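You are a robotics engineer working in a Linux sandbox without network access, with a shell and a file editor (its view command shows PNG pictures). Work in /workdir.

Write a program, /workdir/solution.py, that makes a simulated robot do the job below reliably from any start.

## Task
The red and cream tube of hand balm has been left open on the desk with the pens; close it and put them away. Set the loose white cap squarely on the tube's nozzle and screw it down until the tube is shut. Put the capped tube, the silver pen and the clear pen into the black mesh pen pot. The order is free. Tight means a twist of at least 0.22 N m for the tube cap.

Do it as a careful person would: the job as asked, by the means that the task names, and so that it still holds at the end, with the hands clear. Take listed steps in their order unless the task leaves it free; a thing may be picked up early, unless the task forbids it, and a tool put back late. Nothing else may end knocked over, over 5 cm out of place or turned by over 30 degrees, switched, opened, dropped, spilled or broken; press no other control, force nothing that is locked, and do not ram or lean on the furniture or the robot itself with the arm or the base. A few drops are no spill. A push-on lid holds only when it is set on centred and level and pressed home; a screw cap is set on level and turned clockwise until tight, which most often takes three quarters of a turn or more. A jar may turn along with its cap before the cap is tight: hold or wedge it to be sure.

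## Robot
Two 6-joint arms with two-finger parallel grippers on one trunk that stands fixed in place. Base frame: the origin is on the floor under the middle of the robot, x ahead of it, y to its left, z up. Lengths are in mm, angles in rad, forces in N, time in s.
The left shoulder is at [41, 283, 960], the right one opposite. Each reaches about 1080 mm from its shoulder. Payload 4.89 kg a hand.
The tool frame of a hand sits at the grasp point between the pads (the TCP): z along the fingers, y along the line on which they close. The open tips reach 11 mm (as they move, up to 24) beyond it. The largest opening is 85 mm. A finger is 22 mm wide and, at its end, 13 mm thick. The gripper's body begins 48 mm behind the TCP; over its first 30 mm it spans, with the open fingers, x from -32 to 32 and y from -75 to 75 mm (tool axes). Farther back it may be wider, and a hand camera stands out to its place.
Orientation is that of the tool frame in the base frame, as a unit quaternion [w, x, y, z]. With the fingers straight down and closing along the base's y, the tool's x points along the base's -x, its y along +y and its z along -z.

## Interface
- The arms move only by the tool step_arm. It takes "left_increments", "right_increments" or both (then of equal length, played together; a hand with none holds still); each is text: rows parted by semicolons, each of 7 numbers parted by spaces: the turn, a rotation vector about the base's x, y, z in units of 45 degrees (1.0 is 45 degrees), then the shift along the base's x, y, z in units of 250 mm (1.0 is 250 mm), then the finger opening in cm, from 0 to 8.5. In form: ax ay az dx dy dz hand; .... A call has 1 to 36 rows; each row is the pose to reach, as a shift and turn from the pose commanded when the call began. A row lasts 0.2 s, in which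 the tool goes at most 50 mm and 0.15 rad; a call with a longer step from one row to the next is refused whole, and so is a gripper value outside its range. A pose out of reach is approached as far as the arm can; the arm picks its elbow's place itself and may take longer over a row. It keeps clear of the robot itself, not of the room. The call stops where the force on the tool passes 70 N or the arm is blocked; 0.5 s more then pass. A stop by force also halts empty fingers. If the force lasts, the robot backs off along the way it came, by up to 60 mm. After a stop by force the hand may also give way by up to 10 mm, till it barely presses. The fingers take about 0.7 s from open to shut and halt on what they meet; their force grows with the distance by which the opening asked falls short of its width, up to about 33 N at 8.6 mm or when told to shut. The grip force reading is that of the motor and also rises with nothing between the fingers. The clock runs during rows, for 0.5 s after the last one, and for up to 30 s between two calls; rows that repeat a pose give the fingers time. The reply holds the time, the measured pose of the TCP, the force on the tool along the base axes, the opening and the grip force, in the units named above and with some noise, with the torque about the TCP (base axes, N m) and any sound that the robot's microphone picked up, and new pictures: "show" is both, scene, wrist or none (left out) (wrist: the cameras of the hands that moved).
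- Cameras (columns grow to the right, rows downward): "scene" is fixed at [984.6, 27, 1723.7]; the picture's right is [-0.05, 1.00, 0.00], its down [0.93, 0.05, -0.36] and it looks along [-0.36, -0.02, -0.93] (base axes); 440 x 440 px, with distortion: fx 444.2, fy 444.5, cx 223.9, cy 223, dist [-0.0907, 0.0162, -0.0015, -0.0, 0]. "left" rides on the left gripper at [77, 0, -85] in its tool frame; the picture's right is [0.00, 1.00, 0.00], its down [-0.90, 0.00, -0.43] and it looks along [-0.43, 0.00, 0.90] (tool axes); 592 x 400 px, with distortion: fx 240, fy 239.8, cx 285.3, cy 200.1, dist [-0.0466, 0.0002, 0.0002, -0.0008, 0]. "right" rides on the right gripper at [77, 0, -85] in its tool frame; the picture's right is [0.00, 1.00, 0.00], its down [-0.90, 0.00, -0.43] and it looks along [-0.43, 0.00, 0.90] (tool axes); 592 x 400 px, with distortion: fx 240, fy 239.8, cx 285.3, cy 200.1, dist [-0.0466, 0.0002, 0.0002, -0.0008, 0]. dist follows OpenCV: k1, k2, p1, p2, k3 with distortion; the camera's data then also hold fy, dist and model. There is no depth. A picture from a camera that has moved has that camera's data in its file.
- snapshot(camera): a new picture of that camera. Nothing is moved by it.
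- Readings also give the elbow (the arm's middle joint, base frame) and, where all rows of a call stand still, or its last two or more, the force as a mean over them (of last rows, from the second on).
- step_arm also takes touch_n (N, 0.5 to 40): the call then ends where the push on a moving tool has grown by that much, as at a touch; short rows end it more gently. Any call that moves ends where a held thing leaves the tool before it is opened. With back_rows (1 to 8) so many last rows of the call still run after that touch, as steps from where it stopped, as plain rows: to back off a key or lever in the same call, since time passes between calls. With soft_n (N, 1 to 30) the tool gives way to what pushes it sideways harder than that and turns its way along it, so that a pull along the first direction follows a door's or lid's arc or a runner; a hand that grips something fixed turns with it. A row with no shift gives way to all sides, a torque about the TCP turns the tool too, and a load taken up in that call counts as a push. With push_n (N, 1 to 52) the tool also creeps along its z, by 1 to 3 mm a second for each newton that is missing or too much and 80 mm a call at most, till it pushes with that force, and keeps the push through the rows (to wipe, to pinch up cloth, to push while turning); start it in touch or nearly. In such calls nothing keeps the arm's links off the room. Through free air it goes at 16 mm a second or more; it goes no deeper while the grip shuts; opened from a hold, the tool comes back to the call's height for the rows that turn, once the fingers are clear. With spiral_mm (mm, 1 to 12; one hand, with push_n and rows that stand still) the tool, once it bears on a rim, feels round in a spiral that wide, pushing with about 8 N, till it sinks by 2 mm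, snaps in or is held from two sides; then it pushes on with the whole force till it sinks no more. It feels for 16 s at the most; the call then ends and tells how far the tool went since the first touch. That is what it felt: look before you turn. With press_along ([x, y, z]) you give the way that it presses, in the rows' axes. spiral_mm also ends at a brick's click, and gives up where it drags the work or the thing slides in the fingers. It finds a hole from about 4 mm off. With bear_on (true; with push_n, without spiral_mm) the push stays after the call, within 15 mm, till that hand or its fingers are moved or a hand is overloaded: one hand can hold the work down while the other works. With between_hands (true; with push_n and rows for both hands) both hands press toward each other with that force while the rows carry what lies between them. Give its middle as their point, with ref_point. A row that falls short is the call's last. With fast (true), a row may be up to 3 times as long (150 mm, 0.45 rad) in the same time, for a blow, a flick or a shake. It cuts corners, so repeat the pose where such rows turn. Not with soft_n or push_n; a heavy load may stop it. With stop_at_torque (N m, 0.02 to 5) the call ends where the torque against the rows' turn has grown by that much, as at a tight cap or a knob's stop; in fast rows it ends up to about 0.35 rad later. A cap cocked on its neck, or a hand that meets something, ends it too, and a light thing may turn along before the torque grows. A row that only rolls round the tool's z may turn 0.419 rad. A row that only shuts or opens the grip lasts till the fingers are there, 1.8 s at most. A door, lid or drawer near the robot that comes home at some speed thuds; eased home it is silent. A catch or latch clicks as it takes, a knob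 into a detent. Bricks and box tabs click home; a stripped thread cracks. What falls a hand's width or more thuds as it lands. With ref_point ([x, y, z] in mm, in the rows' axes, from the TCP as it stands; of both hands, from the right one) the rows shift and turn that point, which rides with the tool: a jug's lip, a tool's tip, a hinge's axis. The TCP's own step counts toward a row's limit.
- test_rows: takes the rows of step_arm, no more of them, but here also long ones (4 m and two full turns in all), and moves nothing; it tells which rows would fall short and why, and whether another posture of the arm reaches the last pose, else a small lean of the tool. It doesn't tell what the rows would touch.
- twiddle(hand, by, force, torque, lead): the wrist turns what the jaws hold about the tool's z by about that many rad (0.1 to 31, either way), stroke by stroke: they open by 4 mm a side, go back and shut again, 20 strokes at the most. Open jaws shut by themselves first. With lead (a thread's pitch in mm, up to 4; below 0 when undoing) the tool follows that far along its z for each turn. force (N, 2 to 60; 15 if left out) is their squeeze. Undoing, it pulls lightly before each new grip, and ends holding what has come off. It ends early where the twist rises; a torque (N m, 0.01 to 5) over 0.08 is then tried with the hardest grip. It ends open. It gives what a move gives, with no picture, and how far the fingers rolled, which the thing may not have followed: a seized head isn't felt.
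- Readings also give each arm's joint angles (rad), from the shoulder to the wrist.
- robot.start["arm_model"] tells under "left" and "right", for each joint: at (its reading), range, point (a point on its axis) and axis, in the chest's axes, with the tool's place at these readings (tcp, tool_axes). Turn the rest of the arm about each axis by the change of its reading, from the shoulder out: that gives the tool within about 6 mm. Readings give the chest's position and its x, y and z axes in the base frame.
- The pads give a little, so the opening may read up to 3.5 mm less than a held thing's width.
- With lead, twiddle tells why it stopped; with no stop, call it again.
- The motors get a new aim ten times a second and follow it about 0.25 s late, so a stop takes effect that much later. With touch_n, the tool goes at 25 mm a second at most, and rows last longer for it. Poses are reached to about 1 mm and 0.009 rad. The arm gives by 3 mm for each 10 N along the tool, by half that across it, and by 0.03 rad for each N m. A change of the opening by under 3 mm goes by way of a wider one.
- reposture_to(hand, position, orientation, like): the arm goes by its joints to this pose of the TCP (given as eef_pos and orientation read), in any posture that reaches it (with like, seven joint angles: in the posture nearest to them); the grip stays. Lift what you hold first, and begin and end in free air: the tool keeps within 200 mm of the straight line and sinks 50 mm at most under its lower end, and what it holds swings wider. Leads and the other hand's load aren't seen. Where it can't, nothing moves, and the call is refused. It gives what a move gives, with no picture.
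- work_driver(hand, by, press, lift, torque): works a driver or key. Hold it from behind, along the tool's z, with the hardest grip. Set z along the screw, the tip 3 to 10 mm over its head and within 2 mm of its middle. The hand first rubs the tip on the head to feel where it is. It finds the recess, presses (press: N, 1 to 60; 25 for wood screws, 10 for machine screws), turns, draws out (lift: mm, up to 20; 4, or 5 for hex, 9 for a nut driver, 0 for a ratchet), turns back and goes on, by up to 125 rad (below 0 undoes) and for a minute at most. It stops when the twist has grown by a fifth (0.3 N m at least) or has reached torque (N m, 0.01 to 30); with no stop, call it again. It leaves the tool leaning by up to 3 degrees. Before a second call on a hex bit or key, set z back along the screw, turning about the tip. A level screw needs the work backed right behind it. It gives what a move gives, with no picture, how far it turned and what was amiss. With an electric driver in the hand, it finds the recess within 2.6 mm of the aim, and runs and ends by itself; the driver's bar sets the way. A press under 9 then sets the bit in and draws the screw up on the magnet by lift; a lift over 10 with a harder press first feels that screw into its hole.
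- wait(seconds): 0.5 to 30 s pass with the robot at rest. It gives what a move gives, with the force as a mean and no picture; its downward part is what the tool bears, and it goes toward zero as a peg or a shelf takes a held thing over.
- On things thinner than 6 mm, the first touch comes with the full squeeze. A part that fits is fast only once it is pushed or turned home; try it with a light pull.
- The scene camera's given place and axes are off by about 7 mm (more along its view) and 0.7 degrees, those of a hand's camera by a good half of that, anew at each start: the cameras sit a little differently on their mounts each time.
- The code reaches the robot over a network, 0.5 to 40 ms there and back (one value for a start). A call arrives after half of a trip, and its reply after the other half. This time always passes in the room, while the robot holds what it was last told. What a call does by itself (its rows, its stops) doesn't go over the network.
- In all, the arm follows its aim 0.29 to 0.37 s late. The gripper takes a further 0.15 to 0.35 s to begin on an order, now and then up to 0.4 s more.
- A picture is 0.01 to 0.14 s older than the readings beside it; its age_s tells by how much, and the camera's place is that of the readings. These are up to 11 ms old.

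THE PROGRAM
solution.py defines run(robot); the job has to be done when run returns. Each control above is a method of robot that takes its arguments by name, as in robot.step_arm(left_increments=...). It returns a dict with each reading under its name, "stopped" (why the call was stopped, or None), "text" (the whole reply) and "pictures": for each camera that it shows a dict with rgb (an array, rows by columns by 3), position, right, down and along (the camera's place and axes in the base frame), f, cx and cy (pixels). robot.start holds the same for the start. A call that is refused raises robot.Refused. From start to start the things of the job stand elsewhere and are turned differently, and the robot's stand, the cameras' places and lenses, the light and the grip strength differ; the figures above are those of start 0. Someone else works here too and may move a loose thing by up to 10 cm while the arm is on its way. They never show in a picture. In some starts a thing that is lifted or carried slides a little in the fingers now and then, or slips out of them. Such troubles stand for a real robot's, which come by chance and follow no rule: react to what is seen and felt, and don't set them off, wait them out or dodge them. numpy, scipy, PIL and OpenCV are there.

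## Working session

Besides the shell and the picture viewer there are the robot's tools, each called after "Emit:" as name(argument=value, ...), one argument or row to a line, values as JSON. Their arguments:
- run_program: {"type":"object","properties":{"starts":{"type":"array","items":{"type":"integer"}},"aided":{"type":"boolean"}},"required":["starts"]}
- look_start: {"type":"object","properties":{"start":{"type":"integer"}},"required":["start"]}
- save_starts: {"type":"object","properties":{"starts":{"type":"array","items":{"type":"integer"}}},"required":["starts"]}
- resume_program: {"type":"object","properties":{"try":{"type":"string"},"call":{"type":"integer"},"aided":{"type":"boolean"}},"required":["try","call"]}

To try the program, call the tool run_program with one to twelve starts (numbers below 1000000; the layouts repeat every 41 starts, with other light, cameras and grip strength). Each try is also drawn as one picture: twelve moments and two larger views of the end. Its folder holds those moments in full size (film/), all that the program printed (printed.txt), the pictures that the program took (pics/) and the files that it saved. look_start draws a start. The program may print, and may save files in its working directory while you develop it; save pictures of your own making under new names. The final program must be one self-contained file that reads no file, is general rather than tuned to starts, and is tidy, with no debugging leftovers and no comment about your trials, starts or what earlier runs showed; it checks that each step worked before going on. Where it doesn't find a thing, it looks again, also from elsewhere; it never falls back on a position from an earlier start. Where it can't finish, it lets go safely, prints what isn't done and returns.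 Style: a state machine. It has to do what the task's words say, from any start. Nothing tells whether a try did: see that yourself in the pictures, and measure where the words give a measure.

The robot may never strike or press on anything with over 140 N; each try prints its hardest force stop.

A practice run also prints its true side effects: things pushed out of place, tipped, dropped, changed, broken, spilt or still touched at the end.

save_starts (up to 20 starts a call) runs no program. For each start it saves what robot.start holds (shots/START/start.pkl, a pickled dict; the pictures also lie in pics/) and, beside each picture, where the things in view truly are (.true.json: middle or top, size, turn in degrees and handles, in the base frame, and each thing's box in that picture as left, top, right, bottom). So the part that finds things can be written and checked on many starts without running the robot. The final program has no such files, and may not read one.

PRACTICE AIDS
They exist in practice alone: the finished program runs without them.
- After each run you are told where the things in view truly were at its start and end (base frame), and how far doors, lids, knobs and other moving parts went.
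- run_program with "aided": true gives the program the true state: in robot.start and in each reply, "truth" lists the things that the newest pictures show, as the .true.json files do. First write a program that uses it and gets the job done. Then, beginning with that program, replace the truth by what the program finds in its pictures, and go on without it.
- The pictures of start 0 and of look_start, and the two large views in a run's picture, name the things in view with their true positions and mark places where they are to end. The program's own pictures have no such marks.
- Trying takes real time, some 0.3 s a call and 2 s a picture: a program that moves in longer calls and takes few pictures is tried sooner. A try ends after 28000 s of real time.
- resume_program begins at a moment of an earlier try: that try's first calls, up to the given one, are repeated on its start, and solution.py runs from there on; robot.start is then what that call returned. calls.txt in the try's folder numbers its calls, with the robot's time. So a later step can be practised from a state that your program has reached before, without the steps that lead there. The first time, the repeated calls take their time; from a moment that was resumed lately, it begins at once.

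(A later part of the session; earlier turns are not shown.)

```bash
cd /workdir; cat src/40_arm.py src/45_move.py
```

```text
# ---------------------------------------------------------------------------------------------------- the arms

CAMERA = np.array([77.0, 0.0, -85.0])       # in the tool's axes


def tip_reach(opening):
    """How far the fingertips stand out beyond the TCP."""
    return np.sqrt(57.0 ** 2 - (opening / 2 - 6) ** 2) - 32.8


def hand_boxes(opening):
    """Boxes (low and high corner, tool axes) that cover the fingers and the gripper's body."""
    w, tip = opening / 2, tip_reach(opening)
    finger = [((-11, w, tip - 40), (11, w + 13, tip)), ((-18, w, tip - 70), (18, w + 36, tip - 38)),
              ((-12, 50, -50), (12, 75, -28))]
    mirrored = [((a[0], -b[1], a[2]), (b[0], -a[1], b[2])) for a, b in finger]
    return finger + mirrored + [((-32, -75, -85), (32, 75, -48))]


@functools.lru_cache(None)
def hand_balls(opening):
    """Points on the hand and on its camera, as spheres without a radius."""
    parts = []
    for low, high in hand_boxes(opening) + [((54, -20, -108), (100, 20, -62))]:
        steps = [np.linspace(a, b, int(np.ceil((b - a) / 14)) + 1) for a, b in zip(low, high)]
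        points = np.array(list(itertools.product(*steps)))
        parts.append(points[((points == low) | (points == high)).any(1)])
    return spheres(np.vstack(parts), 0.0)


def carried(pose, balls):
    return spheres(pose.apply(balls[:, :3]), balls[:, 3])


class Kinematics:
    """One arm's joints. The right arm is the left one mirrored."""
    SHOULDER = np.array([60.0, 420.0, 960.0])
    UPPER, FORE, WRIST_1, WRIST_2, TOOL = 425.0, 392.0, 134.0, 100.0, 242.1
    LOW = np.array([-2.9, -1.6, 0.15, -1.1, 0.17, -3.0])      # inside the limits, and off the singular poses
    HIGH = np.array([2.9, 1.9, 2.8, 4.7, 2.9, 3.0])

    def __init__(self, side):
        self.mirror = np.array([1.0, side, 1.0])
        self.shoulder = self.SHOULDER * self.mirror

    def mirrored(self, pose):
        return Pose(pose.p * self.mirror, pose.R * np.outer(self.mirror, self.mirror))

    @staticmethod
    def plane(swing):
        """The way out along the arm, and the axis of its shoulder, elbow and first wrist joint."""
        return np.array([np.cos(swing), -np.sin(swing), 0]), np.array([np.sin(swing), np.cos(swing), 0])

    def joints(self, pose, limits=True):
        """The joint angles that reach this pose, or None."""
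        pose = self.mirrored(pose)
        x, z = pose.R[:, 0], pose.z
        wrist = pose.p - self.TOOL * z - self.SHOULDER
        swing = -np.arctan2(wrist[1], wrist[0]) - np.arcsin(min(self.WRIST_1 / np.hypot(*wrist[:2]), 1))
        out, side = self.plane(swing)
        pitch = np.arctan2(-z @ out, -z[2])
        link = out * np.cos(pitch) - Z * np.sin(pitch)
        far, high = (wrist - self.WRIST_2 * link) @ np.column_stack([out, Z])
        cosine = (far ** 2 + high ** 2 - self.UPPER ** 2 - self.FORE ** 2) / (2 * self.UPPER * self.FORE)
        elbow = np.arccos(np.clip(cosine, -1, 1))
        lift = np.arctan2(far, high) - np.arctan2(self.FORE * np.sin(elbow), self.UPPER + self.FORE * np.cos(elbow))
        q = np.array([swing, lift, elbow, lift + elbow - pitch, np.arccos(np.clip(-z @ side, -1, 1)),
                      np.arctan2(x @ cross(z, link), -x @ link)])
        return q if not limits or ((q > self.LOW) & (q < self.HIGH)).all() else None

    def chain(self, q):
        """The elbow, the three wrist joints and the tool's pose."""
        out, side = self.plane(q[0])
        pitch = q[1] + q[2] - q[3]
        link = out * np.cos(pitch) - Z * np.sin(pitch)
        z = np.sin(q[4]) * (-out * np.sin(pitch) - Z * np.cos(pitch)) - np.cos(q[4]) * side
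        x = np.sin(q[5]) * cross(z, link) - np.cos(q[5]) * link
        steps = [self.SHOULDER + self.UPPER * (out * np.sin(q[1]) + Z * np.cos(q[1])),
                 self.FORE * (out * np.sin(q[1] + q[2]) + Z * np.cos(q[1] + q[2])),
                 -self.WRIST_1 * side, self.WRIST_2 * link, self.TOOL * z]
        places = np.cumsum(steps, 0)
        return places[:4] * self.mirror, self.mirrored(Pose(places[4], np.column_stack([x, cross(z, x), z])))

    def link_balls(self, q):
        """Spheres that cover the forearm, the wrist and the hand's housing."""
        (elbow, first, second, third), tool = self.chain(q)
        runs = [(elbow, first, 9, 55), (first + 0.1 * (first - second), second, 4, 58),
                (second + 0.2 * (second - third), third, 4, 54),
                (third - 20 * tool.z, tool.p - 105 * tool.z, 7, np.linspace(56, 49, 7))]
        return np.vstack([spheres(np.linspace(a, b, count), radius) for a, b, count, radius in runs])

    def line(self, a, b, step=26.0, spin=0.12):
        """Poses from a to b, one for each row: the TCP goes straight, and the tool turns as the joints would."""
        start, end = self.joints(a, limits=False), self.joints(b, limits=False)
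        count = 1
        while True:
            poses = [a] + [Pose(a.p + t * (b.p - a.p), self.chain(start + t * (end - start))[1].R)
                           for t in np.arange(1, count) / count] + [b]
            need = max(max(np.linalg.norm(v.p - u.p) / step, turned(u.R, v.R) / spin)
                       for u, v in zip(poses, poses[1:]))
            if need <= 1:
                return poses[1:]
            count = max(count + 1, int(np.ceil(count * need)))


HOVER = 45.0                # a load is carried this high, and the hand looks once more from this far over a grasp


class Arm(Kinematics):
    """One arm with its hand, what it holds, and its moves."""
    MARGIN = 15.0

    def __init__(self, body, name, side):
        super().__init__(side)
        self.body, self.name = body, name
        self.grip = 85.0            # the opening that is asked for
        self.load = None            # the held thing, in the tool's axes
        self.rest = None            # a pose of the hand in which that thing is on the desk
        self.home = Pose(np.array([480.0, 330.0 * side, 1080.0]), DOWN)

    @property
    def other(self):
        return self.body.right if self is self.body.left else self.body.left

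    @property
    def pose(self):
        w, x, y, z = self.body.readings[self.name + "_orientation"]
        return Pose(np.array(self.body.readings[self.name + "_eef_pos"], float),
                    Rotation.from_quat([x, y, z, w]).as_matrix())

    @property
    def opening(self):
        return self.body.readings[self.name + "_gripper_width"]

    @property
    def held(self):
        """The held thing where it is now."""
        return self.load.moved(self.pose @ self.load.pose)

    @property
    def holds(self):
        return self.load is not None and self.opening > 4

    def check_grip(self):
        if not self.holds:
            raise Setback(f"the {self.load.kind} has slipped out")

    def hold(self, thing):
        self.load = thing.moved(self.pose.inverse() @ thing.pose)

    # ------------------------------------------------------------------------------------------ planning

    def stance(self, pose=None, opening=None, load=None):
        """The arm at a pose, by default as it is now."""
        if pose is None:
            return Stance(self, self.pose, self.opening, self.load)
        return Stance(self, pose, self.opening if opening is None else opening, load)

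    def route(self, start, goal, but=(), beside=None, detours=0):
        """The rows of a short way from one stance to a pose that keeps clear of everything, or None.

        It tries a few plain ways to leave either end, and so many detours that are drawn by lot.
        """
        room, beside, lot = self.body.room, (beside or self.other.stance()).balls(), np.random.default_rng(0)

        def gap(pose):
            return replace(start, pose=pose).gap(but, beside)

        ends = [(start.pose.p, np.nan_to_num(gap(start.pose), neginf=0)), (goal.p, gap(goal))]

        def clear(pose):
            return gap(pose) >= min(self.MARGIN, *(g - 1.5 + 0.15 * np.linalg.norm(pose.p - p) for p, g in ends))

        def ways_out(pose):
            inward = unit((self.shoulder - pose.p) * [1, 1, 0])
            up, back, off = map(pose.shifted, (45 * Z, -70 * pose.z, 200 * Z + 130 * inward))
            further = [pose.shifted(by) for by in (110 * Z, -150 * pose.z, 110 * Z + 70 * inward)]
            further += [up.nudged(lot.normal(0, [45, 45, 45, 12, 12, 12])) for _ in range(detours)]
            ways = [[up], [back], [off], [up, off], *([p] for p in further)]
            return [[]] + [way for way in ways if min(map(gap, way)) > self.MARGIN / 2]

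        @functools.lru_cache(None)
        def leg(a, b):
            poses = self.line(a, b)
            return poses if all(map(clear, poses[len(poses) // 2:] + poses[:len(poses) // 2])) else None

        @functools.lru_cache(None)
        def cost(a, b):
            """A leg's length, with a surcharge where a load that slipped could bounce off the desk."""
            length = np.linalg.norm(b.p - a.p) + 30 * turned(a.R, b.R)
            if not start.load:
                return length
            places = np.linspace(a.apply(start.load.p), b.apply(start.load.p), 7)
            spare = room.from_edge(places) - 20 - 0.6 * (places[:, 2] - room.desk)
            return length * (1 + 10 * np.mean(1 - np.tanh(spare / 40)))

        def best(firsts, middles, lasts):
            ways = [[start.pose, *a, *m, *b[::-1], goal] for a, m, b in itertools.product(firsts, middles, lasts)]
            for way in sorted(ways, key=lambda way: sum(cost(a, b) for a, b in zip(way, way[1:]))):
                legs = list(zip(way, way[1:]))
                if all(leg(a, b) for a, b in [legs[0], legs[-1], *legs[1:-1]]):
                    return [pose for a, b in legs for pose in leg(a, b) + [b]]
            return None

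        if ends[1][1] < 0:
            return None
        return best([[]], [[]] + self.rising_ways(start, goal), [[]]) \
            or best(ways_out(start.pose), [[]] if start.load else [[], [self.home]], ways_out(goal))

    @staticmethod
    def rising_ways(start, goal):
        """Ways for a load to get up to a higher goal: at once, or else under the goal or beside it."""
        if not start.load:
            return []
        low, high = (replace(start, pose=pose).held.balls()[:, 2].min() for pose in (start.pose, goal))
        rise, besides = (high - low) * Z, [100 * heading(yaw) for yaw in range(-135, 136, 45)]
        ways = [[goal.shifted(beside - rise), goal.shifted(beside)] for beside in besides]
        ways += [[start.pose.shifted(rise + part * (goal.p - start.pose.p) * [1, 1, 0])] for part in (0, 0.25, 0.5)]
        return ways + [[goal.shifted(-rise)]] if rise[2] > 30 else []

    # ------------------------------------------------------------------------------------------ moving

    def play(self, poses, **options):
        """Run these poses as rows. Returns why they were stopped, or None."""
        base = self.pose
        for first in range(0, len(poses), 22):
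            part = poses[first:first + 22]
            rows = [(*rotvec(p.R @ base.R.T) / (np.pi / 4), *(p.p - base.p) / 250, self.grip / 10) for p in part]
            text = "; ".join(" ".join(f"{value:.5f}" for value in row) for row in rows)
            stopped = self.body.call("step_arm", **{self.name + "_increments": text}, **options)["stopped"]
            if stopped:
                return stopped
            base = part[-1]
        return None

    def follow(self, poses):
        stopped = self.play(poses + poses[-1:] * 2)
        if stopped:
            raise Setback(f"the {self.name} hand was stopped: {stopped}")
        if np.linalg.norm(self.pose.p - poses[-1].p) > 12:
            raise Setback(f"the {self.name} hand fell short of its aim")

    def go(self, goal, but=()):
        """Travel to a pose by a way that is clear."""
        if np.linalg.norm(self.pose.p - goal.p) > 2 or turned(self.pose.R, goal.R) > 0.01:
            poses = self.route(self.stance(), goal, but) or self.route(self.stance(), goal, but, detours=70)
            if poses is None:
                raise Setback(f"the {self.name} hand has no clear way")
            self.follow(poses)

    def slide(self, goal, step=20.0):
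        """A short straight move that its planner has checked."""
        self.follow(self.line(self.pose, goal, step))

    def settle(self, goal, tolerance=0.5):
        """A short straight move, repeated until the reading agrees."""
        for _ in range(3):
            if np.linalg.norm(self.pose.p - goal.p) < tolerance and turned(self.pose.R, goal.R) < 0.006:
                return
            self.slide(goal)

    def feel(self, shift, force, step=2.0):
        """Creep by this shift. Returns whether the hand touched something on the way."""
        stopped = self.play(self.line(self.pose, self.pose.shifted(shift), step), touch_n=force)
        if stopped and "force on the tool" not in stopped:
            raise Setback(f"the {self.name} hand was stopped: {stopped}")
        return bool(stopped)

    def fingers(self, opening):
        self.grip = opening
        self.play([self.pose] * 3)

    def clasp(self, thing, widths):
        """Shut the fingers on a thing, and check that they feel its width."""
        self.fingers(0.0)
        log("grip", self.opening)  #DEV
        if not widths[0] < self.opening < widths[1]:
            raise Setback(f"the {self.name} fingers missed the {thing.kind}")
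        self.hold(thing)

    def release(self, opening):
        self.load = None
        self.fingers(opening)


@dataclass
class Stance:
    """An arm as it stands, or might stand."""
    arm: Arm
    pose: Pose
    opening: float
    load: Thing = None

    @property
    def held(self):
        return self.load.moved(self.pose @ self.load.pose)

    def shifted(self, by):
        return replace(self, pose=self.pose.shifted(by))

    def balls(self):
        parts = [self.arm.link_balls(self.arm.joints(self.pose, limits=False)),
                 carried(self.pose, hand_balls(round(min(self.opening, 85))))]
        return np.vstack(parts + ([carried(self.pose, self.load.balls())] if self.load else []))

    def gap(self, but=(), beside=np.zeros((0, 4))):
        """The least gap to the room (except the things in `but`) and to the spheres beside; -inf if out of reach.

        A load also has to stay inside the desk's edge, and the cap or the open tube off the pot, lest it slip.
        """
        if self.arm.joints(self.pose) is None:
            return -np.inf
        room = self.arm.body.room
        gap = room.clearance(self.balls(), but, beside)
        if self.load:
            place = self.pose.apply(self.load.p)
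            gap = min(gap, room.from_edge(place) - 15)
            if self.load.kind in ("cap", "tube") and not self.load.capped:
                gap = min(gap, flat_distance(place, room.pot.p) - POT_RADIUS - 15)
        return gap


class Body:
    """The robot's controls, its newest readings and its cameras."""

    def __init__(self, robot):
        self.robot = robot
        self.readings = dict(robot.start)
        self.left, self.right = Arm(self, "left", 1), Arm(self, "right", -1)
        self.mounts = {camera: np.zeros(6) for camera in ("scene", "left", "right")}
        self.room = None

    def call(self, control, **arguments):
        try:
            reply = getattr(self.robot, control)(**arguments)
        except self.robot.Refused as refusal:
            raise Setback(f"{control} was refused: {refusal}") from refusal
        self.readings.update(reply)
        return reply

    def view(self, camera):
        """A new picture, with the parts of it marked that the arms cover."""
        view = View(self.call("snapshot", camera=camera)["pictures"][camera], self.mounts[camera])
        for arm in (self.left, self.right):
            solids = [arm.pose.apply(list(itertools.product(*zip(*box)))) for box in hand_boxes(arm.opening)]
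            view.hide(solids, arm.link_balls(arm.joints(arm.pose, limits=False)))
        return view
```

```bash
cd /workdir; cat src/50_find.py src/55_fit.py
```

```text
# ---------------------------------------------------------------------------------------------------- finding

class Map:
    """A square of a picture, laid flat at some height and seen from above; rows run along x, columns along y."""

    def __init__(self, view, centre, half, step):
        self.step, self.eye = step, view.pose.p
        span = np.arange(-round(half / step), round(half / step) + 1) * step
        self.points = grid(np.array(centre, float), X, Y, span, span)
        self.rgb, self.seen = view.sample(self.points)

    def mean(self, values, along, across):
        """The mean over boxes of this size, which lie along the columns."""
        return cv2.blur(values, (self.cells(along), self.cells(across)))

    def filled(self, values):
        """The values, with their median where the room isn't seen."""
        return np.where(self.seen, values, np.median(values[self.seen]) if self.seen.any() else 0).astype(np.float32)

    def cells(self, length):
        return 2 * int(length / self.step / 2) + 1

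    def ahead(self, values, along=0.0, across=0.0):
        return np.roll(values, (-round(across / self.step), -round(along / self.step)), (0, 1))

    def disc(self, diameter):
        return cv2.getStructuringElement(cv2.MORPH_ELLIPSE, (self.cells(diameter),) * 2)

    def peaks(self, score, least):
        """The places where the score has a peak of at least this height, the highest first."""
        found = (score == ndimage.maximum_filter(score, self.cells(14))) & (score > least)
        return self.points[found][np.argsort(-score[found])]

    def sweep(self, layers, allowed, response, yaws):
        """The best score, place and bearing of a pattern that `response` looks for along the columns."""
        size, best = self.seen.shape, (-np.inf, None, None)
        stack = np.dstack([allowed, *layers]).astype(np.float32)
        for yaw in yaws:
            warp = cv2.getRotationMatrix2D(((size[0] - 1) / 2,) * 2, 90 - yaw, 1)
            inside, *turned_layers = cv2.split(cv2.warpAffine(stack, warp, size))
            score = np.where(inside > 0.5, response(*turned_layers), -np.inf)
            row, column = np.unravel_index(score.argmax(), size)
            if score[row, column] > best[0]:
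                v, u = cv2.invertAffineTransform(warp) @ [column, row, 1]
                best = (float(score[row, column]), self.points[0, 0] + self.step * np.array([u, v, 0]), yaw)
        return best


def find_desk(views, height):
    """The desk's origin: the shift of the furniture model that best explains where bare wood is seen."""
    step, votes = 3.0, 0.0
    points = grid(np.array([0, 0, height]), X, Y, np.arange(450, 1250, step), np.arange(-650, 650, step))
    for view in views:
        rgb, seen = view.sample(points)
        colour = greyness(rgb)
        wood = np.percentile(colour[seen & (np.abs(points[..., 1]) < 200) & (points[..., 0] > 750)], 30)
        votes = votes + seen * np.clip((wood + 0.3 - colour) / 0.15, -1, 1)
    model = grid(Z, X, Y, np.arange(-60, 400, step), np.arange(-450, 450, step))
    bare = (model[..., 0] > 0) & (Room.box_distances(model, Room.FURNITURE[Room.FLAT]).min(-1) > 0)
    match = cv2.matchTemplate(np.float32(votes), np.float32(2.0 * bare - 1), cv2.TM_CCORR)
    row, column = np.unravel_index(match.argmax(), match.shape)
    return points[row, column] - model[0, 0] * [1, 1, 0]


def best_of(things, least):
    return max((thing for thing in things if thing.score > least), key=lambda thing: thing.score, default=None)


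def on_desk(room, top):
    """The places of a map where a loose thing can lie: on the bare desk or on flat clutter."""
    local = top.points - room.origin
    return top.seen & (local[..., 0] > 0) & (local[..., 0] < 420) & (room.from_clutter(top.points, room.BEDS) > 4) \
        & (local[..., 1] > -420) & (local[..., 1] < 550)


def bedded(thing, view, room):
    """A thing that seemed to lie on the desk, raised along the line of sight onto any flat clutter under it."""
    level, sight = room.level(thing.p), view.pose.p - thing.p
    return replace(thing, pose=thing.pose.shifted(sight * (level - thing.level) / sight[2]), level=level)


def apart(top, known, gap):
    """The places of a map that are this far from where the known things show in it."""
    free, corner = np.ones(top.seen.shape, np.uint8), top.points[0, 0]
    for ball in itertools.chain(*(thing.balls() for thing in known)):
        place = top.eye + (ball[:3] - top.eye) * (corner - top.eye)[2] / (ball[:3] - top.eye)[2]
        row, column = np.round((place - corner)[:2] / top.step).astype(int)
        cv2.circle(free, (int(column), int(row)), round((ball[3] + gap) / top.step), 0, -1)
    return free > 0


def spot_tube(view, room, centre, half, step):
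    """The lying tube, by its red band between two cream ones, and whether it has its cap on."""
    top = Map(view, np.r_[centre[:2], room.desk + 12], half, step)

    def response(light, red):
        front, middle, rear = (top.ahead(top.mean(light, size, 14), at) for at, size in ((28, 20), (0, 22), (-24, 10)))
        beside = np.maximum(*(top.ahead(top.mean(light, 20, 6), 28, side) for side in (-19, 19)))
        band, seam = top.mean(red, 22, 16), top.ahead(top.mean(red, 6, 22), -38)
        cream = np.maximum(*(top.ahead(top.mean(red, 10, 14), at) for at in (28, -24)))
        return np.minimum.reduce([front - middle, rear - middle, 1.5 * (band - cream)]) \
            + 0.3 * np.minimum(front - beside, 1) + 0.5 * np.minimum(seam - cream, 1)

    score, place, yaw = top.sweep([lightness(top.rgb), crimson(top.rgb)], on_desk(room, top), response,
                                  range(0, 360, 8))
    if score < 0.6:
        return None
    tube = fit_on_desk(bedded(lying("tube", place, yaw, room.desk), view, room), [view])
    if measure_rim(tube, [view]):
        tube = fit_on_desk(replace(tube, capped=True), [view])
    return tube if tube.score > 0.5 else None


def whiteness(view, cap):
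    """How much lighter than its surroundings the lightest part of the cap is, less any tint."""
    rings = np.array([circle(cap.p, view.pose.R, radius, 16) for radius in (3, 6, 9, 11, 19, 21)])
    rgb = view.sample(rings)[0]
    inside = rgb[:4].reshape(-1, 3)
    lightest = inside[np.argsort(lightness(inside))[-12:]].mean(0)
    return lightness(lightest) - np.median(lightness(rgb[4:])) - 2 * np.ptp(log_colours(lightest))


def spot_cap(view, room, centre, half, step, known):
    """The cap: a white patch or ring of its size and outline that isn't part of a known thing."""
    top = Map(view, np.r_[centre[:2], room.desk + 11], half, step)
    white = top.filled(np.log(top.rgb.min(-1) + 8) + greyness(top.rgb))
    patch = cv2.morphologyEx(white, cv2.MORPH_OPEN, top.disc(13))
    score = cv2.GaussianBlur(patch - cv2.morphologyEx(patch, cv2.MORPH_OPEN, top.disc(44)), (0, 0), 5 / step)
    for place in top.peaks(score * (on_desk(room, top) & apart(top, known, 7)), 0.3)[:6]:
        cap = fit_on_desk(bedded(standing("cap", place, room.desk), view, room), [view])
        if whiteness(view, cap) > 0.4:
            cap = cap if cap.score > 0.9 else fit_cap(cap, [view])
            if cap.score > 0.72:
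                return cap
    return None


def tones(rgb, gap=1):
    """Greyness and lightness, with dark lines of up to so many rows, such as a pen's clip, filled in."""
    return np.dstack([greyness(rgb), cv2.morphologyEx(lightness(rgb), cv2.MORPH_CLOSE, np.ones((gap, 1)))])


def contrasts(line, *flanks):
    """By how much the tones of a line differ from each flank's as a pen's do: greyer than wood, lighter than grey."""
    weight = np.where(np.minimum(*flanks)[..., 0] > -0.2, 1.0, 0.25)
    return [(line - flank)[..., 0] + weight * (line - flank)[..., 1] for flank in flanks]


def spot_pens(view, room, centre, half, step, known):
    """Pens, as straight ridges that stand out from both their flanks; which end is which is left open.

    A faint or partly hidden ridge only counts while a pen is unaccounted for.
    """
    top = Map(view, np.r_[centre[:2], room.desk + PEN_RADIUS], half, step)
    allowed, pens = on_desk(room, top), []

    def response(grey, light, usable):
        line = top.mean(np.dstack([grey, light]), 6, 5)
        ridge = np.minimum(*contrasts(line, top.ahead(line, 0, -9), top.ahead(line, 0, 9)))
        return top.mean(np.clip(ridge, -0.1, 0.45) * usable, 130, 0)

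    listed = len(room.find("pen"))
    for count in range(listed, 2):
        usable = allowed & apart(top, [*known, *pens], 3)
        score, place, yaw = top.sweep([tones(top.rgb), usable], allowed, response, range(0, 180, 4))
        if score < (0.17 if count + sum(thing.kind == "pen" for thing in room.stowed) < 2 else 0.33):
            break
        pens.append(bedded(lying("pen", place, yaw, room.desk, length=PEN_LENGTH, score=score), view, room))
    return pens


def spot_things(view, room, centre, half):
    """The loose things in a picture that the room doesn't list yet."""
    found = [] if room.find("tube") else [spot_tube(view, room, centre, half, 2.5)]
    known = room.things + room.phantoms + [thing for thing in found if thing]
    if not any(thing.capped or thing.kind == "cap" for thing in known + room.stowed if thing not in room.phantoms):
        found.append(spot_cap(view, room, centre, half, 2.0, known))
    found = [thing for thing in found if thing]
    return found + spot_pens(view, room, centre, half, 2.5, known + found)


def spot_pot(view, room, centre, half, step):
    """The pot: of the places with a grey floor under a grey ring, the one where its outline fits best."""
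    floor, rim = (Map(view, np.r_[centre[:2], room.desk + h], half, step) for h in (POT_FLOOR, POT_HEIGHT))
    radius = np.hypot(*np.mgrid[-50:50.1:step, -50:50.1:step])
    score = 0.0
    for top, inner, outer in ((floor, (0, 37), (43, 49)), (rim, (37, 41), (43, 48))):
        inside, outside = (np.float32((radius >= a) & (radius <= b)) for a, b in (inner, outer))
        score = score + cv2.filter2D(top.filled(greyness(top.rgb)), -1, inside / inside.sum() - outside / outside.sum())
    score = score * (room.from_clutter(floor.points) > 30) * (room.from_edge(floor.points) > 10)
    pots = [standing("pot", place, room.desk) for place in floor.peaks(score, 0.2)[:5]] + [room.pot]
    return best_of([fit_on_desk(fit_on_desk(pot, [view]), [view]) for pot in pots if pot], 0.55)


def shows_more(before, after):
    """Whether the second of two maps of the pot has light things in it that the first has not."""
    gain = lightness(after.rgb) - cv2.dilate(lightness(before.rgb), np.ones((3, 3)))
    return ((gain > 0.3) * after.disc(len(gain) * after.step - 1)).sum() * after.step ** 2 > 30


# ---------------------------------------------------------------------------------------------------- measuring
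#
# An outline is a list of (points, outward, colour): points in the thing's own axes that should lie on an edge in the
# picture, the way out across that edge, and a measure of colour that falls that way.

STRIP = 0.5


def pale(rgb):
    return (rgb[..., 1] + rgb[..., 2]) / 2


def rosy(rgb):
    return rgb[..., 0] + rgb[..., 2] - 2 * rgb[..., 1]


def grey(rgb):
    return 1.5 * (rgb[..., 2] - rgb[..., 0])


def flanks(eye, along, section):
    """Where the sight from the eye grazes a body at these places on its z axis, and the way out there.

    section(along) gives the half axes of the body's elliptic section.
    """
    (width, depth), (next_width, next_depth) = section(along), section(along + 1)
    u, v, level = eye[0] / width, eye[1] / depth, np.ones((2, len(along)))
    for _ in range(5):
        angles = np.arctan2(v, u) + [[-1], [1]] * np.arccos(np.clip(level / np.hypot(u, v), -0.99, 0.99))
        c, s = np.cos(angles), np.sin(angles)
        taper = c * c * (next_width / width - 1) + s * s * (next_depth / depth - 1)
        level = (level + 1 + (eye[2] - along) * taper) / 2
    points = np.stack([width * c, depth * s, np.broadcast_to(along, c.shape)], -1).reshape(-1, 3)
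    return points, unit(np.stack([c / width, s / depth, 0 * c], -1).reshape(-1, 3))


def end_edge(eye, height, radius, facing, count=28):
    """The part of a cylinder's end that is seen against the background; facing is 1 for its top, -1 for its foot."""
    outward = circle(np.zeros(3), np.eye(3), 1.0, count)
    points = radius * outward + height * Z
    shown = (((eye - points) * outward).sum(1) > 0) != (facing * (eye[2] - height) > 0)
    return points[shown], outward[shown] + facing * Z


def cylinder_outline(eye, low, high, radius, colour, count=28):
    sides = flanks(eye, np.linspace(low + 1.5, high - 1.5, 5), lambda _: (radius, radius))
    ends = end_edge(eye, low, radius, -1, count), end_edge(eye, high, radius, 1, count)
    return [(*edge, colour) for edge in (sides, *ends)]


def tube_outline(eye, capped):
    tail, (first, second, third), shoulder = TUBE_TAIL, TUBE_BANDS, TUBE_SHOULDER
    edges = []
    for low, high, colour in ((first, second, pale), (second, third, rosy), (third, shoulder, pale)):
        edges.append((*flanks(eye, np.arange(low + 2.5, high - 1, 3), tube_section), colour))
    for along, way in ((first, -1), (second, 1), (third, -1), (TUBE_LINE, 1)):
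        width, depth = tube_section(along)
        outward = circle(np.zeros(3), np.eye(3), 1.0, 24)
        points = outward * [width, depth, 0] + along * Z
        shown = (unit(eye - points) * unit(outward / [width, depth, 1])).sum(1) > 0.45
        edges.append((points[shown], np.tile(way * Z, (shown.sum(), 1)), pale))
    if capped:
        return edges
    points, outward = end_edge(eye, shoulder, 11.5, 1, 20)
    beside = np.abs(points @ cross(Z, unit(eye * [1, 1, 0]))) > NOZZLE_RADIUS + 1.5
    edges.append((points[beside], outward[beside], pale))
    if abs(unit(eye - NOZZLE_TOP * Z)[2]) < 0.65:
        edges += cylinder_outline(eye, NOZZLE_FOOT + 1, NOZZLE_TOP, NOZZLE_RADIUS, pale, 12)[::2]
    return edges


def outline(thing, eye):
    eye = thing.pose.inverse().apply(eye)
    if thing.kind == "tube":
        return tube_outline(eye, thing.capped)
    if thing.kind == "cap":
        return cylinder_outline(eye, -CAP_HEIGHT / 2, CAP_HEIGHT / 2, CAP_RADIUS, pale)
    return cylinder_outline(eye, 0.0, POT_HEIGHT, POT_RADIUS, grey, 60)


def seek_edges(thing, view, reach, aloft):
    """For each point of the outline that is in view: its normal in the picture, the edge found along that normal
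    within reach (mm), the pixel's size there, and how clear the edge is (0 to 1).

    A thing aloft has an unknown background, which may be lighter than the thing or darker.
    """
    found = []
    for local, outward, colour in outline(thing, view.pose.p):
        if not len(local):
            continue
        points, outward = thing.pose.apply(local), outward @ thing.pose.R.T
        sight = points - view.pose.p
        along = np.cross(np.cross(thing.axis, local @ thing.pose.R.T), sight)
        flank = np.abs(outward @ thing.axis) < 1e-6
        across = np.where(flank[:, None], outward, along * np.sign((along * outward).sum(1))[:, None])
        pixels, size = view.project(points), np.linalg.norm(sight, axis=1) / view.K[0, 0]
        normals = unit(view.project(points + 0.1 * unit(across)) - pixels)
        offsets = np.arange(-1, 1.001, 1 / 16) * (reach / size.mean() + 2)
        step = offsets[1] - offsets[0]
        rgb, seen = view.colours(pixels[:, None] + offsets[:, None] * normals[:, None], view.depth(points)[:, None])
        fall = -ndimage.gaussian_filter1d(colour(rgb), 0.7 / step, axis=1, order=1, mode="nearest") / step
        if aloft:
            fall = np.maximum(fall, -0.5 * fall)
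        best = np.argmax((fall * (1 - 0.4 * (offsets / offsets[-1]) ** 2))[:, 1:-1], 1) + 1
        before, peak, after = (fall[np.arange(len(best)), best + k] for k in (-1, 0, 1))
        offset = offsets[best] + step * np.clip(0.5 * (before - after) / np.minimum(before + after - 2 * peak, -1e-6), -1, 1)
        clear = np.clip((peak - 1.5) / 5, 0, 1)
        found.append(np.column_stack([local, normals, pixels + offset[:, None] * normals, size, clear])[seen[:, 16]])
    found = np.vstack(found)
    return found[:, :3], found[:, 3:5], found[:, 5:7], found[:, 7], found[:, 8]


def fit_outline(thing, views, axes, spread, aloft=False):
    """Move the thing until its outline lies on the edges in the views.

    `spread` tells how far it may be off: shifts along the given axes and turns about them, through its middle.
    The score of the result is the share of its outline that lies on clear edges.
    """
    pivot, steps = Pose(thing.p, axes), np.diag(spread)[np.flatnonzero(spread)]
    local, x, ones = pivot.inverse() @ thing.pose, np.zeros(len(steps)), np.eye(len(steps))
    for reach in (6.0, 3.0, 1.5, 1.2):
        edges = [seek_edges(thing, view, reach, aloft) for view in views]
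        sizes, clear = (np.concatenate([edge[k] for edge in edges]) for k in (3, 4))
        if len(clear) < 8:
            return replace(thing, score=0.0)

        def gaps(x):
            pose = pivot.nudged(x @ steps) @ local
            return sizes * np.concatenate([((view.project(pose.apply(points)) - found) * normals).sum(1)
                                           for view, (points, normals, found, _, _) in zip(views, edges)])

        first, change = gaps(x), 0 * x
        slopes = np.column_stack([(gaps(x + 0.01 * one) - first) / 0.01 for one in ones])
        for _ in range(8):                  # least squares, weighted anew each time against stray edges
            weights = clear ** 2 / np.hypot(1, clear * (first + slopes @ change) * 4 / reach)
            pull = 1 / np.hypot(1, (x + change) * 4 / reach)
            change = -np.linalg.solve(slopes.T * weights @ slopes + np.diag(pull), slopes.T * weights @ first + pull * x)
        x = x + change
        thing = thing.moved(pivot.nudged(x @ steps) @ local)
    return replace(thing, score=float(np.mean(clear * (np.abs(gaps(x)) < 1.0 + 0.4 * sizes))))


def fit_on_desk(thing, views):
    """As fit_outline, for a thing that can only shift on the desk and turn on it."""
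    return fit_outline(thing, views, np.eye(3), [10, 10, 0, 0, 0, 10 * thing.lies])


def measure_rim(tube, views, aloft=False):
    """Where the rim of the cap is on the tube's axis, or None if the tube has no cap on."""
    cap = fit_outline(cap_on(tube), views, tube.pose.R, [1.5, 1.5 * aloft, 3, 0, 0, 0], aloft)
    log("rim", rim_height(cap, tube), cap.score, tube.pose.inverse().apply(cap.p)) if aloft else 0  #DEV
    return rim_height(cap, tube) if cap.score > 0.5 and rim_height(cap, tube) > TUBE_SHOULDER else None


def fit_cap(cap, views):
    """The cap, standing or on its side, whichever fits best. Which end is open is left undecided."""
    ways = [standing("cap", cap.p, cap.level)] + [lying("cap", cap.p, yaw, cap.level) for yaw in range(0, 180, 30)]
    return fit_on_desk(max((fit_on_desk(way, views) for way in ways), key=lambda way: way.score), views)


def face_cap(cap, views):
    """The cap, turned end for end if need be, or None if no end is in view. Its mouth is a rim round a darker inside."""
    votes = []
    for view, facing in itertools.product(views, (1, -1)):
        eye, level = cap.pose.inverse().apply(view.pose.p), facing * CAP_HEIGHT / 2
        slant = facing * unit(eye - level * Z)[2]
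        if slant > 0.3:
            rim = (end_edge(eye, level, 1.0, facing)[0] * [1, 1, 0])[None] * np.linspace(10, 12, 9)[:, None, None]
            inside = np.array([circle(np.zeros(3), np.eye(3), radius, 24) for radius in (3, 5, 7, 8)])
            rim, inside = (lightness(view.sample(cap.pose.apply(points + level * Z))[0]) for points in (rim, inside))
            hollow = np.median(rim.max(0)) - np.percentile(inside, 25)
            face_cap.debug.append((facing, round(slant, 2), round(hollow, 2)))  #DEV
            votes.append(facing * slant * np.clip(0.17 - hollow, -0.17, 0.17))
    return cap.moved(cap.pose.nudged([0, 0, 0, 180 * (sum(votes) < 0), 0, 0])) if votes else None
face_cap.debug = []  #DEV


def pen_strip(pen, view, side):
    """The picture along a pen's line in cells of STRIP mm, with the places along it and across it."""
    along, across = np.arange(-125, 125.01, STRIP), np.arange(-side, side + 0.01, STRIP)
    return *view.sample(grid(pen.p, pen.pose.R[:, 0], pen.axis, across, along)), along, across


def fit_pen_line(pen, view, side):
    """Shift the pen by up to `side` and turn it a little onto the ridge in the picture.

    The score of the result is the share of its visible length that lies on a ridge.
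    """
    rgb, seen, along, across = pen_strip(pen, view, side + 18)
    line, flank = cv2.blur(tones(rgb, 11), (7, 15)), round(9 / STRIP)
    ridge = np.maximum(np.minimum(*contrasts(line, np.roll(line, flank, 0), np.roll(line, -flank, 0))), -0.1) * seen
    trials = np.array(list(itertools.product(np.arange(-side, side + 0.1, 0.5), np.linspace(-side, side, 25) / 100)))
    columns = np.flatnonzero(np.abs(along) < pen.length / 2 - 10)
    rows = np.round((trials[:, :1] + trials[:, 1:] * along[columns] - across[0]) / STRIP).astype(int)
    best = np.argmax(ridge[rows, columns].mean(1) - 0.05 * np.abs(trials[:, 1]))
    shown = seen[rows[best], columns]
    score = (ridge[rows[best], columns][shown] > 0.12).mean() if shown.sum() * STRIP > 20 else 0.0
    offset, slope = trials[best][:, None] * pen.pose.R[:, 0]
    return lying("pen", pen.p + offset, bearing(pen.axis + slope), pen.level, length=pen.length, score=score)


def measure_pen(pen, view):
    """A pen's line and both its ends from close by, or None. Its button is at the end with the black clip."""
    pen = fit_pen_line(fit_pen_line(pen, view, 9.0), view, 3.0)
    rgb, seen, along, across = pen_strip(pen, view, 12.0)
    lanes = (tones(rgb, 11)[rows].mean(0) for rows in (np.abs(across) < 1.6, across < -8, across > 8))
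    ridge, seen = np.maximum(*contrasts(*lanes)), seen[np.abs(across) < 5].all(0)
    level = max(np.median(ridge[np.abs(along) < 50]), 0.05)
    total = np.r_[0, np.cumsum(np.clip(ridge / level - 0.45, -0.45, 0.45) * seen)]
    runs = [(total[n:] - total[:-n], n) for n in range(round(138 / STRIP), round(166 / STRIP))]
    gains, count = max(runs, key=lambda run: run[0].max())
    first = int(gains.argmax())
    if pen.score < 0.75 or not np.pad(seen, 8)[first:first + count + 16].all():
        return None
    value = cv2.blur(np.log(rgb.max(-1) + 8), (15, 1))
    shade = cv2.morphologyEx(value, cv2.MORPH_BLACKHAT, np.ones((13, 1))) - 0.5 * value
    shade = shade[np.abs(across) < 5.6, first:first + count].max(0)
    clip = slice(round(14 / STRIP), round(42 / STRIP))
    way = 1 if shade[::-1][clip].mean() > shade[clip].mean() else -1
    measure_pen.debug = (rgb[:, max(first - 20, 0):first + count + 20], shade[::-1][clip].mean() - shade[clip].mean())  #DEV
    return lying("pen", pen.at(along[first:first + count].mean()), bearing(way * pen.axis), pen.level,
                 length=count * STRIP, score=pen.score)
```

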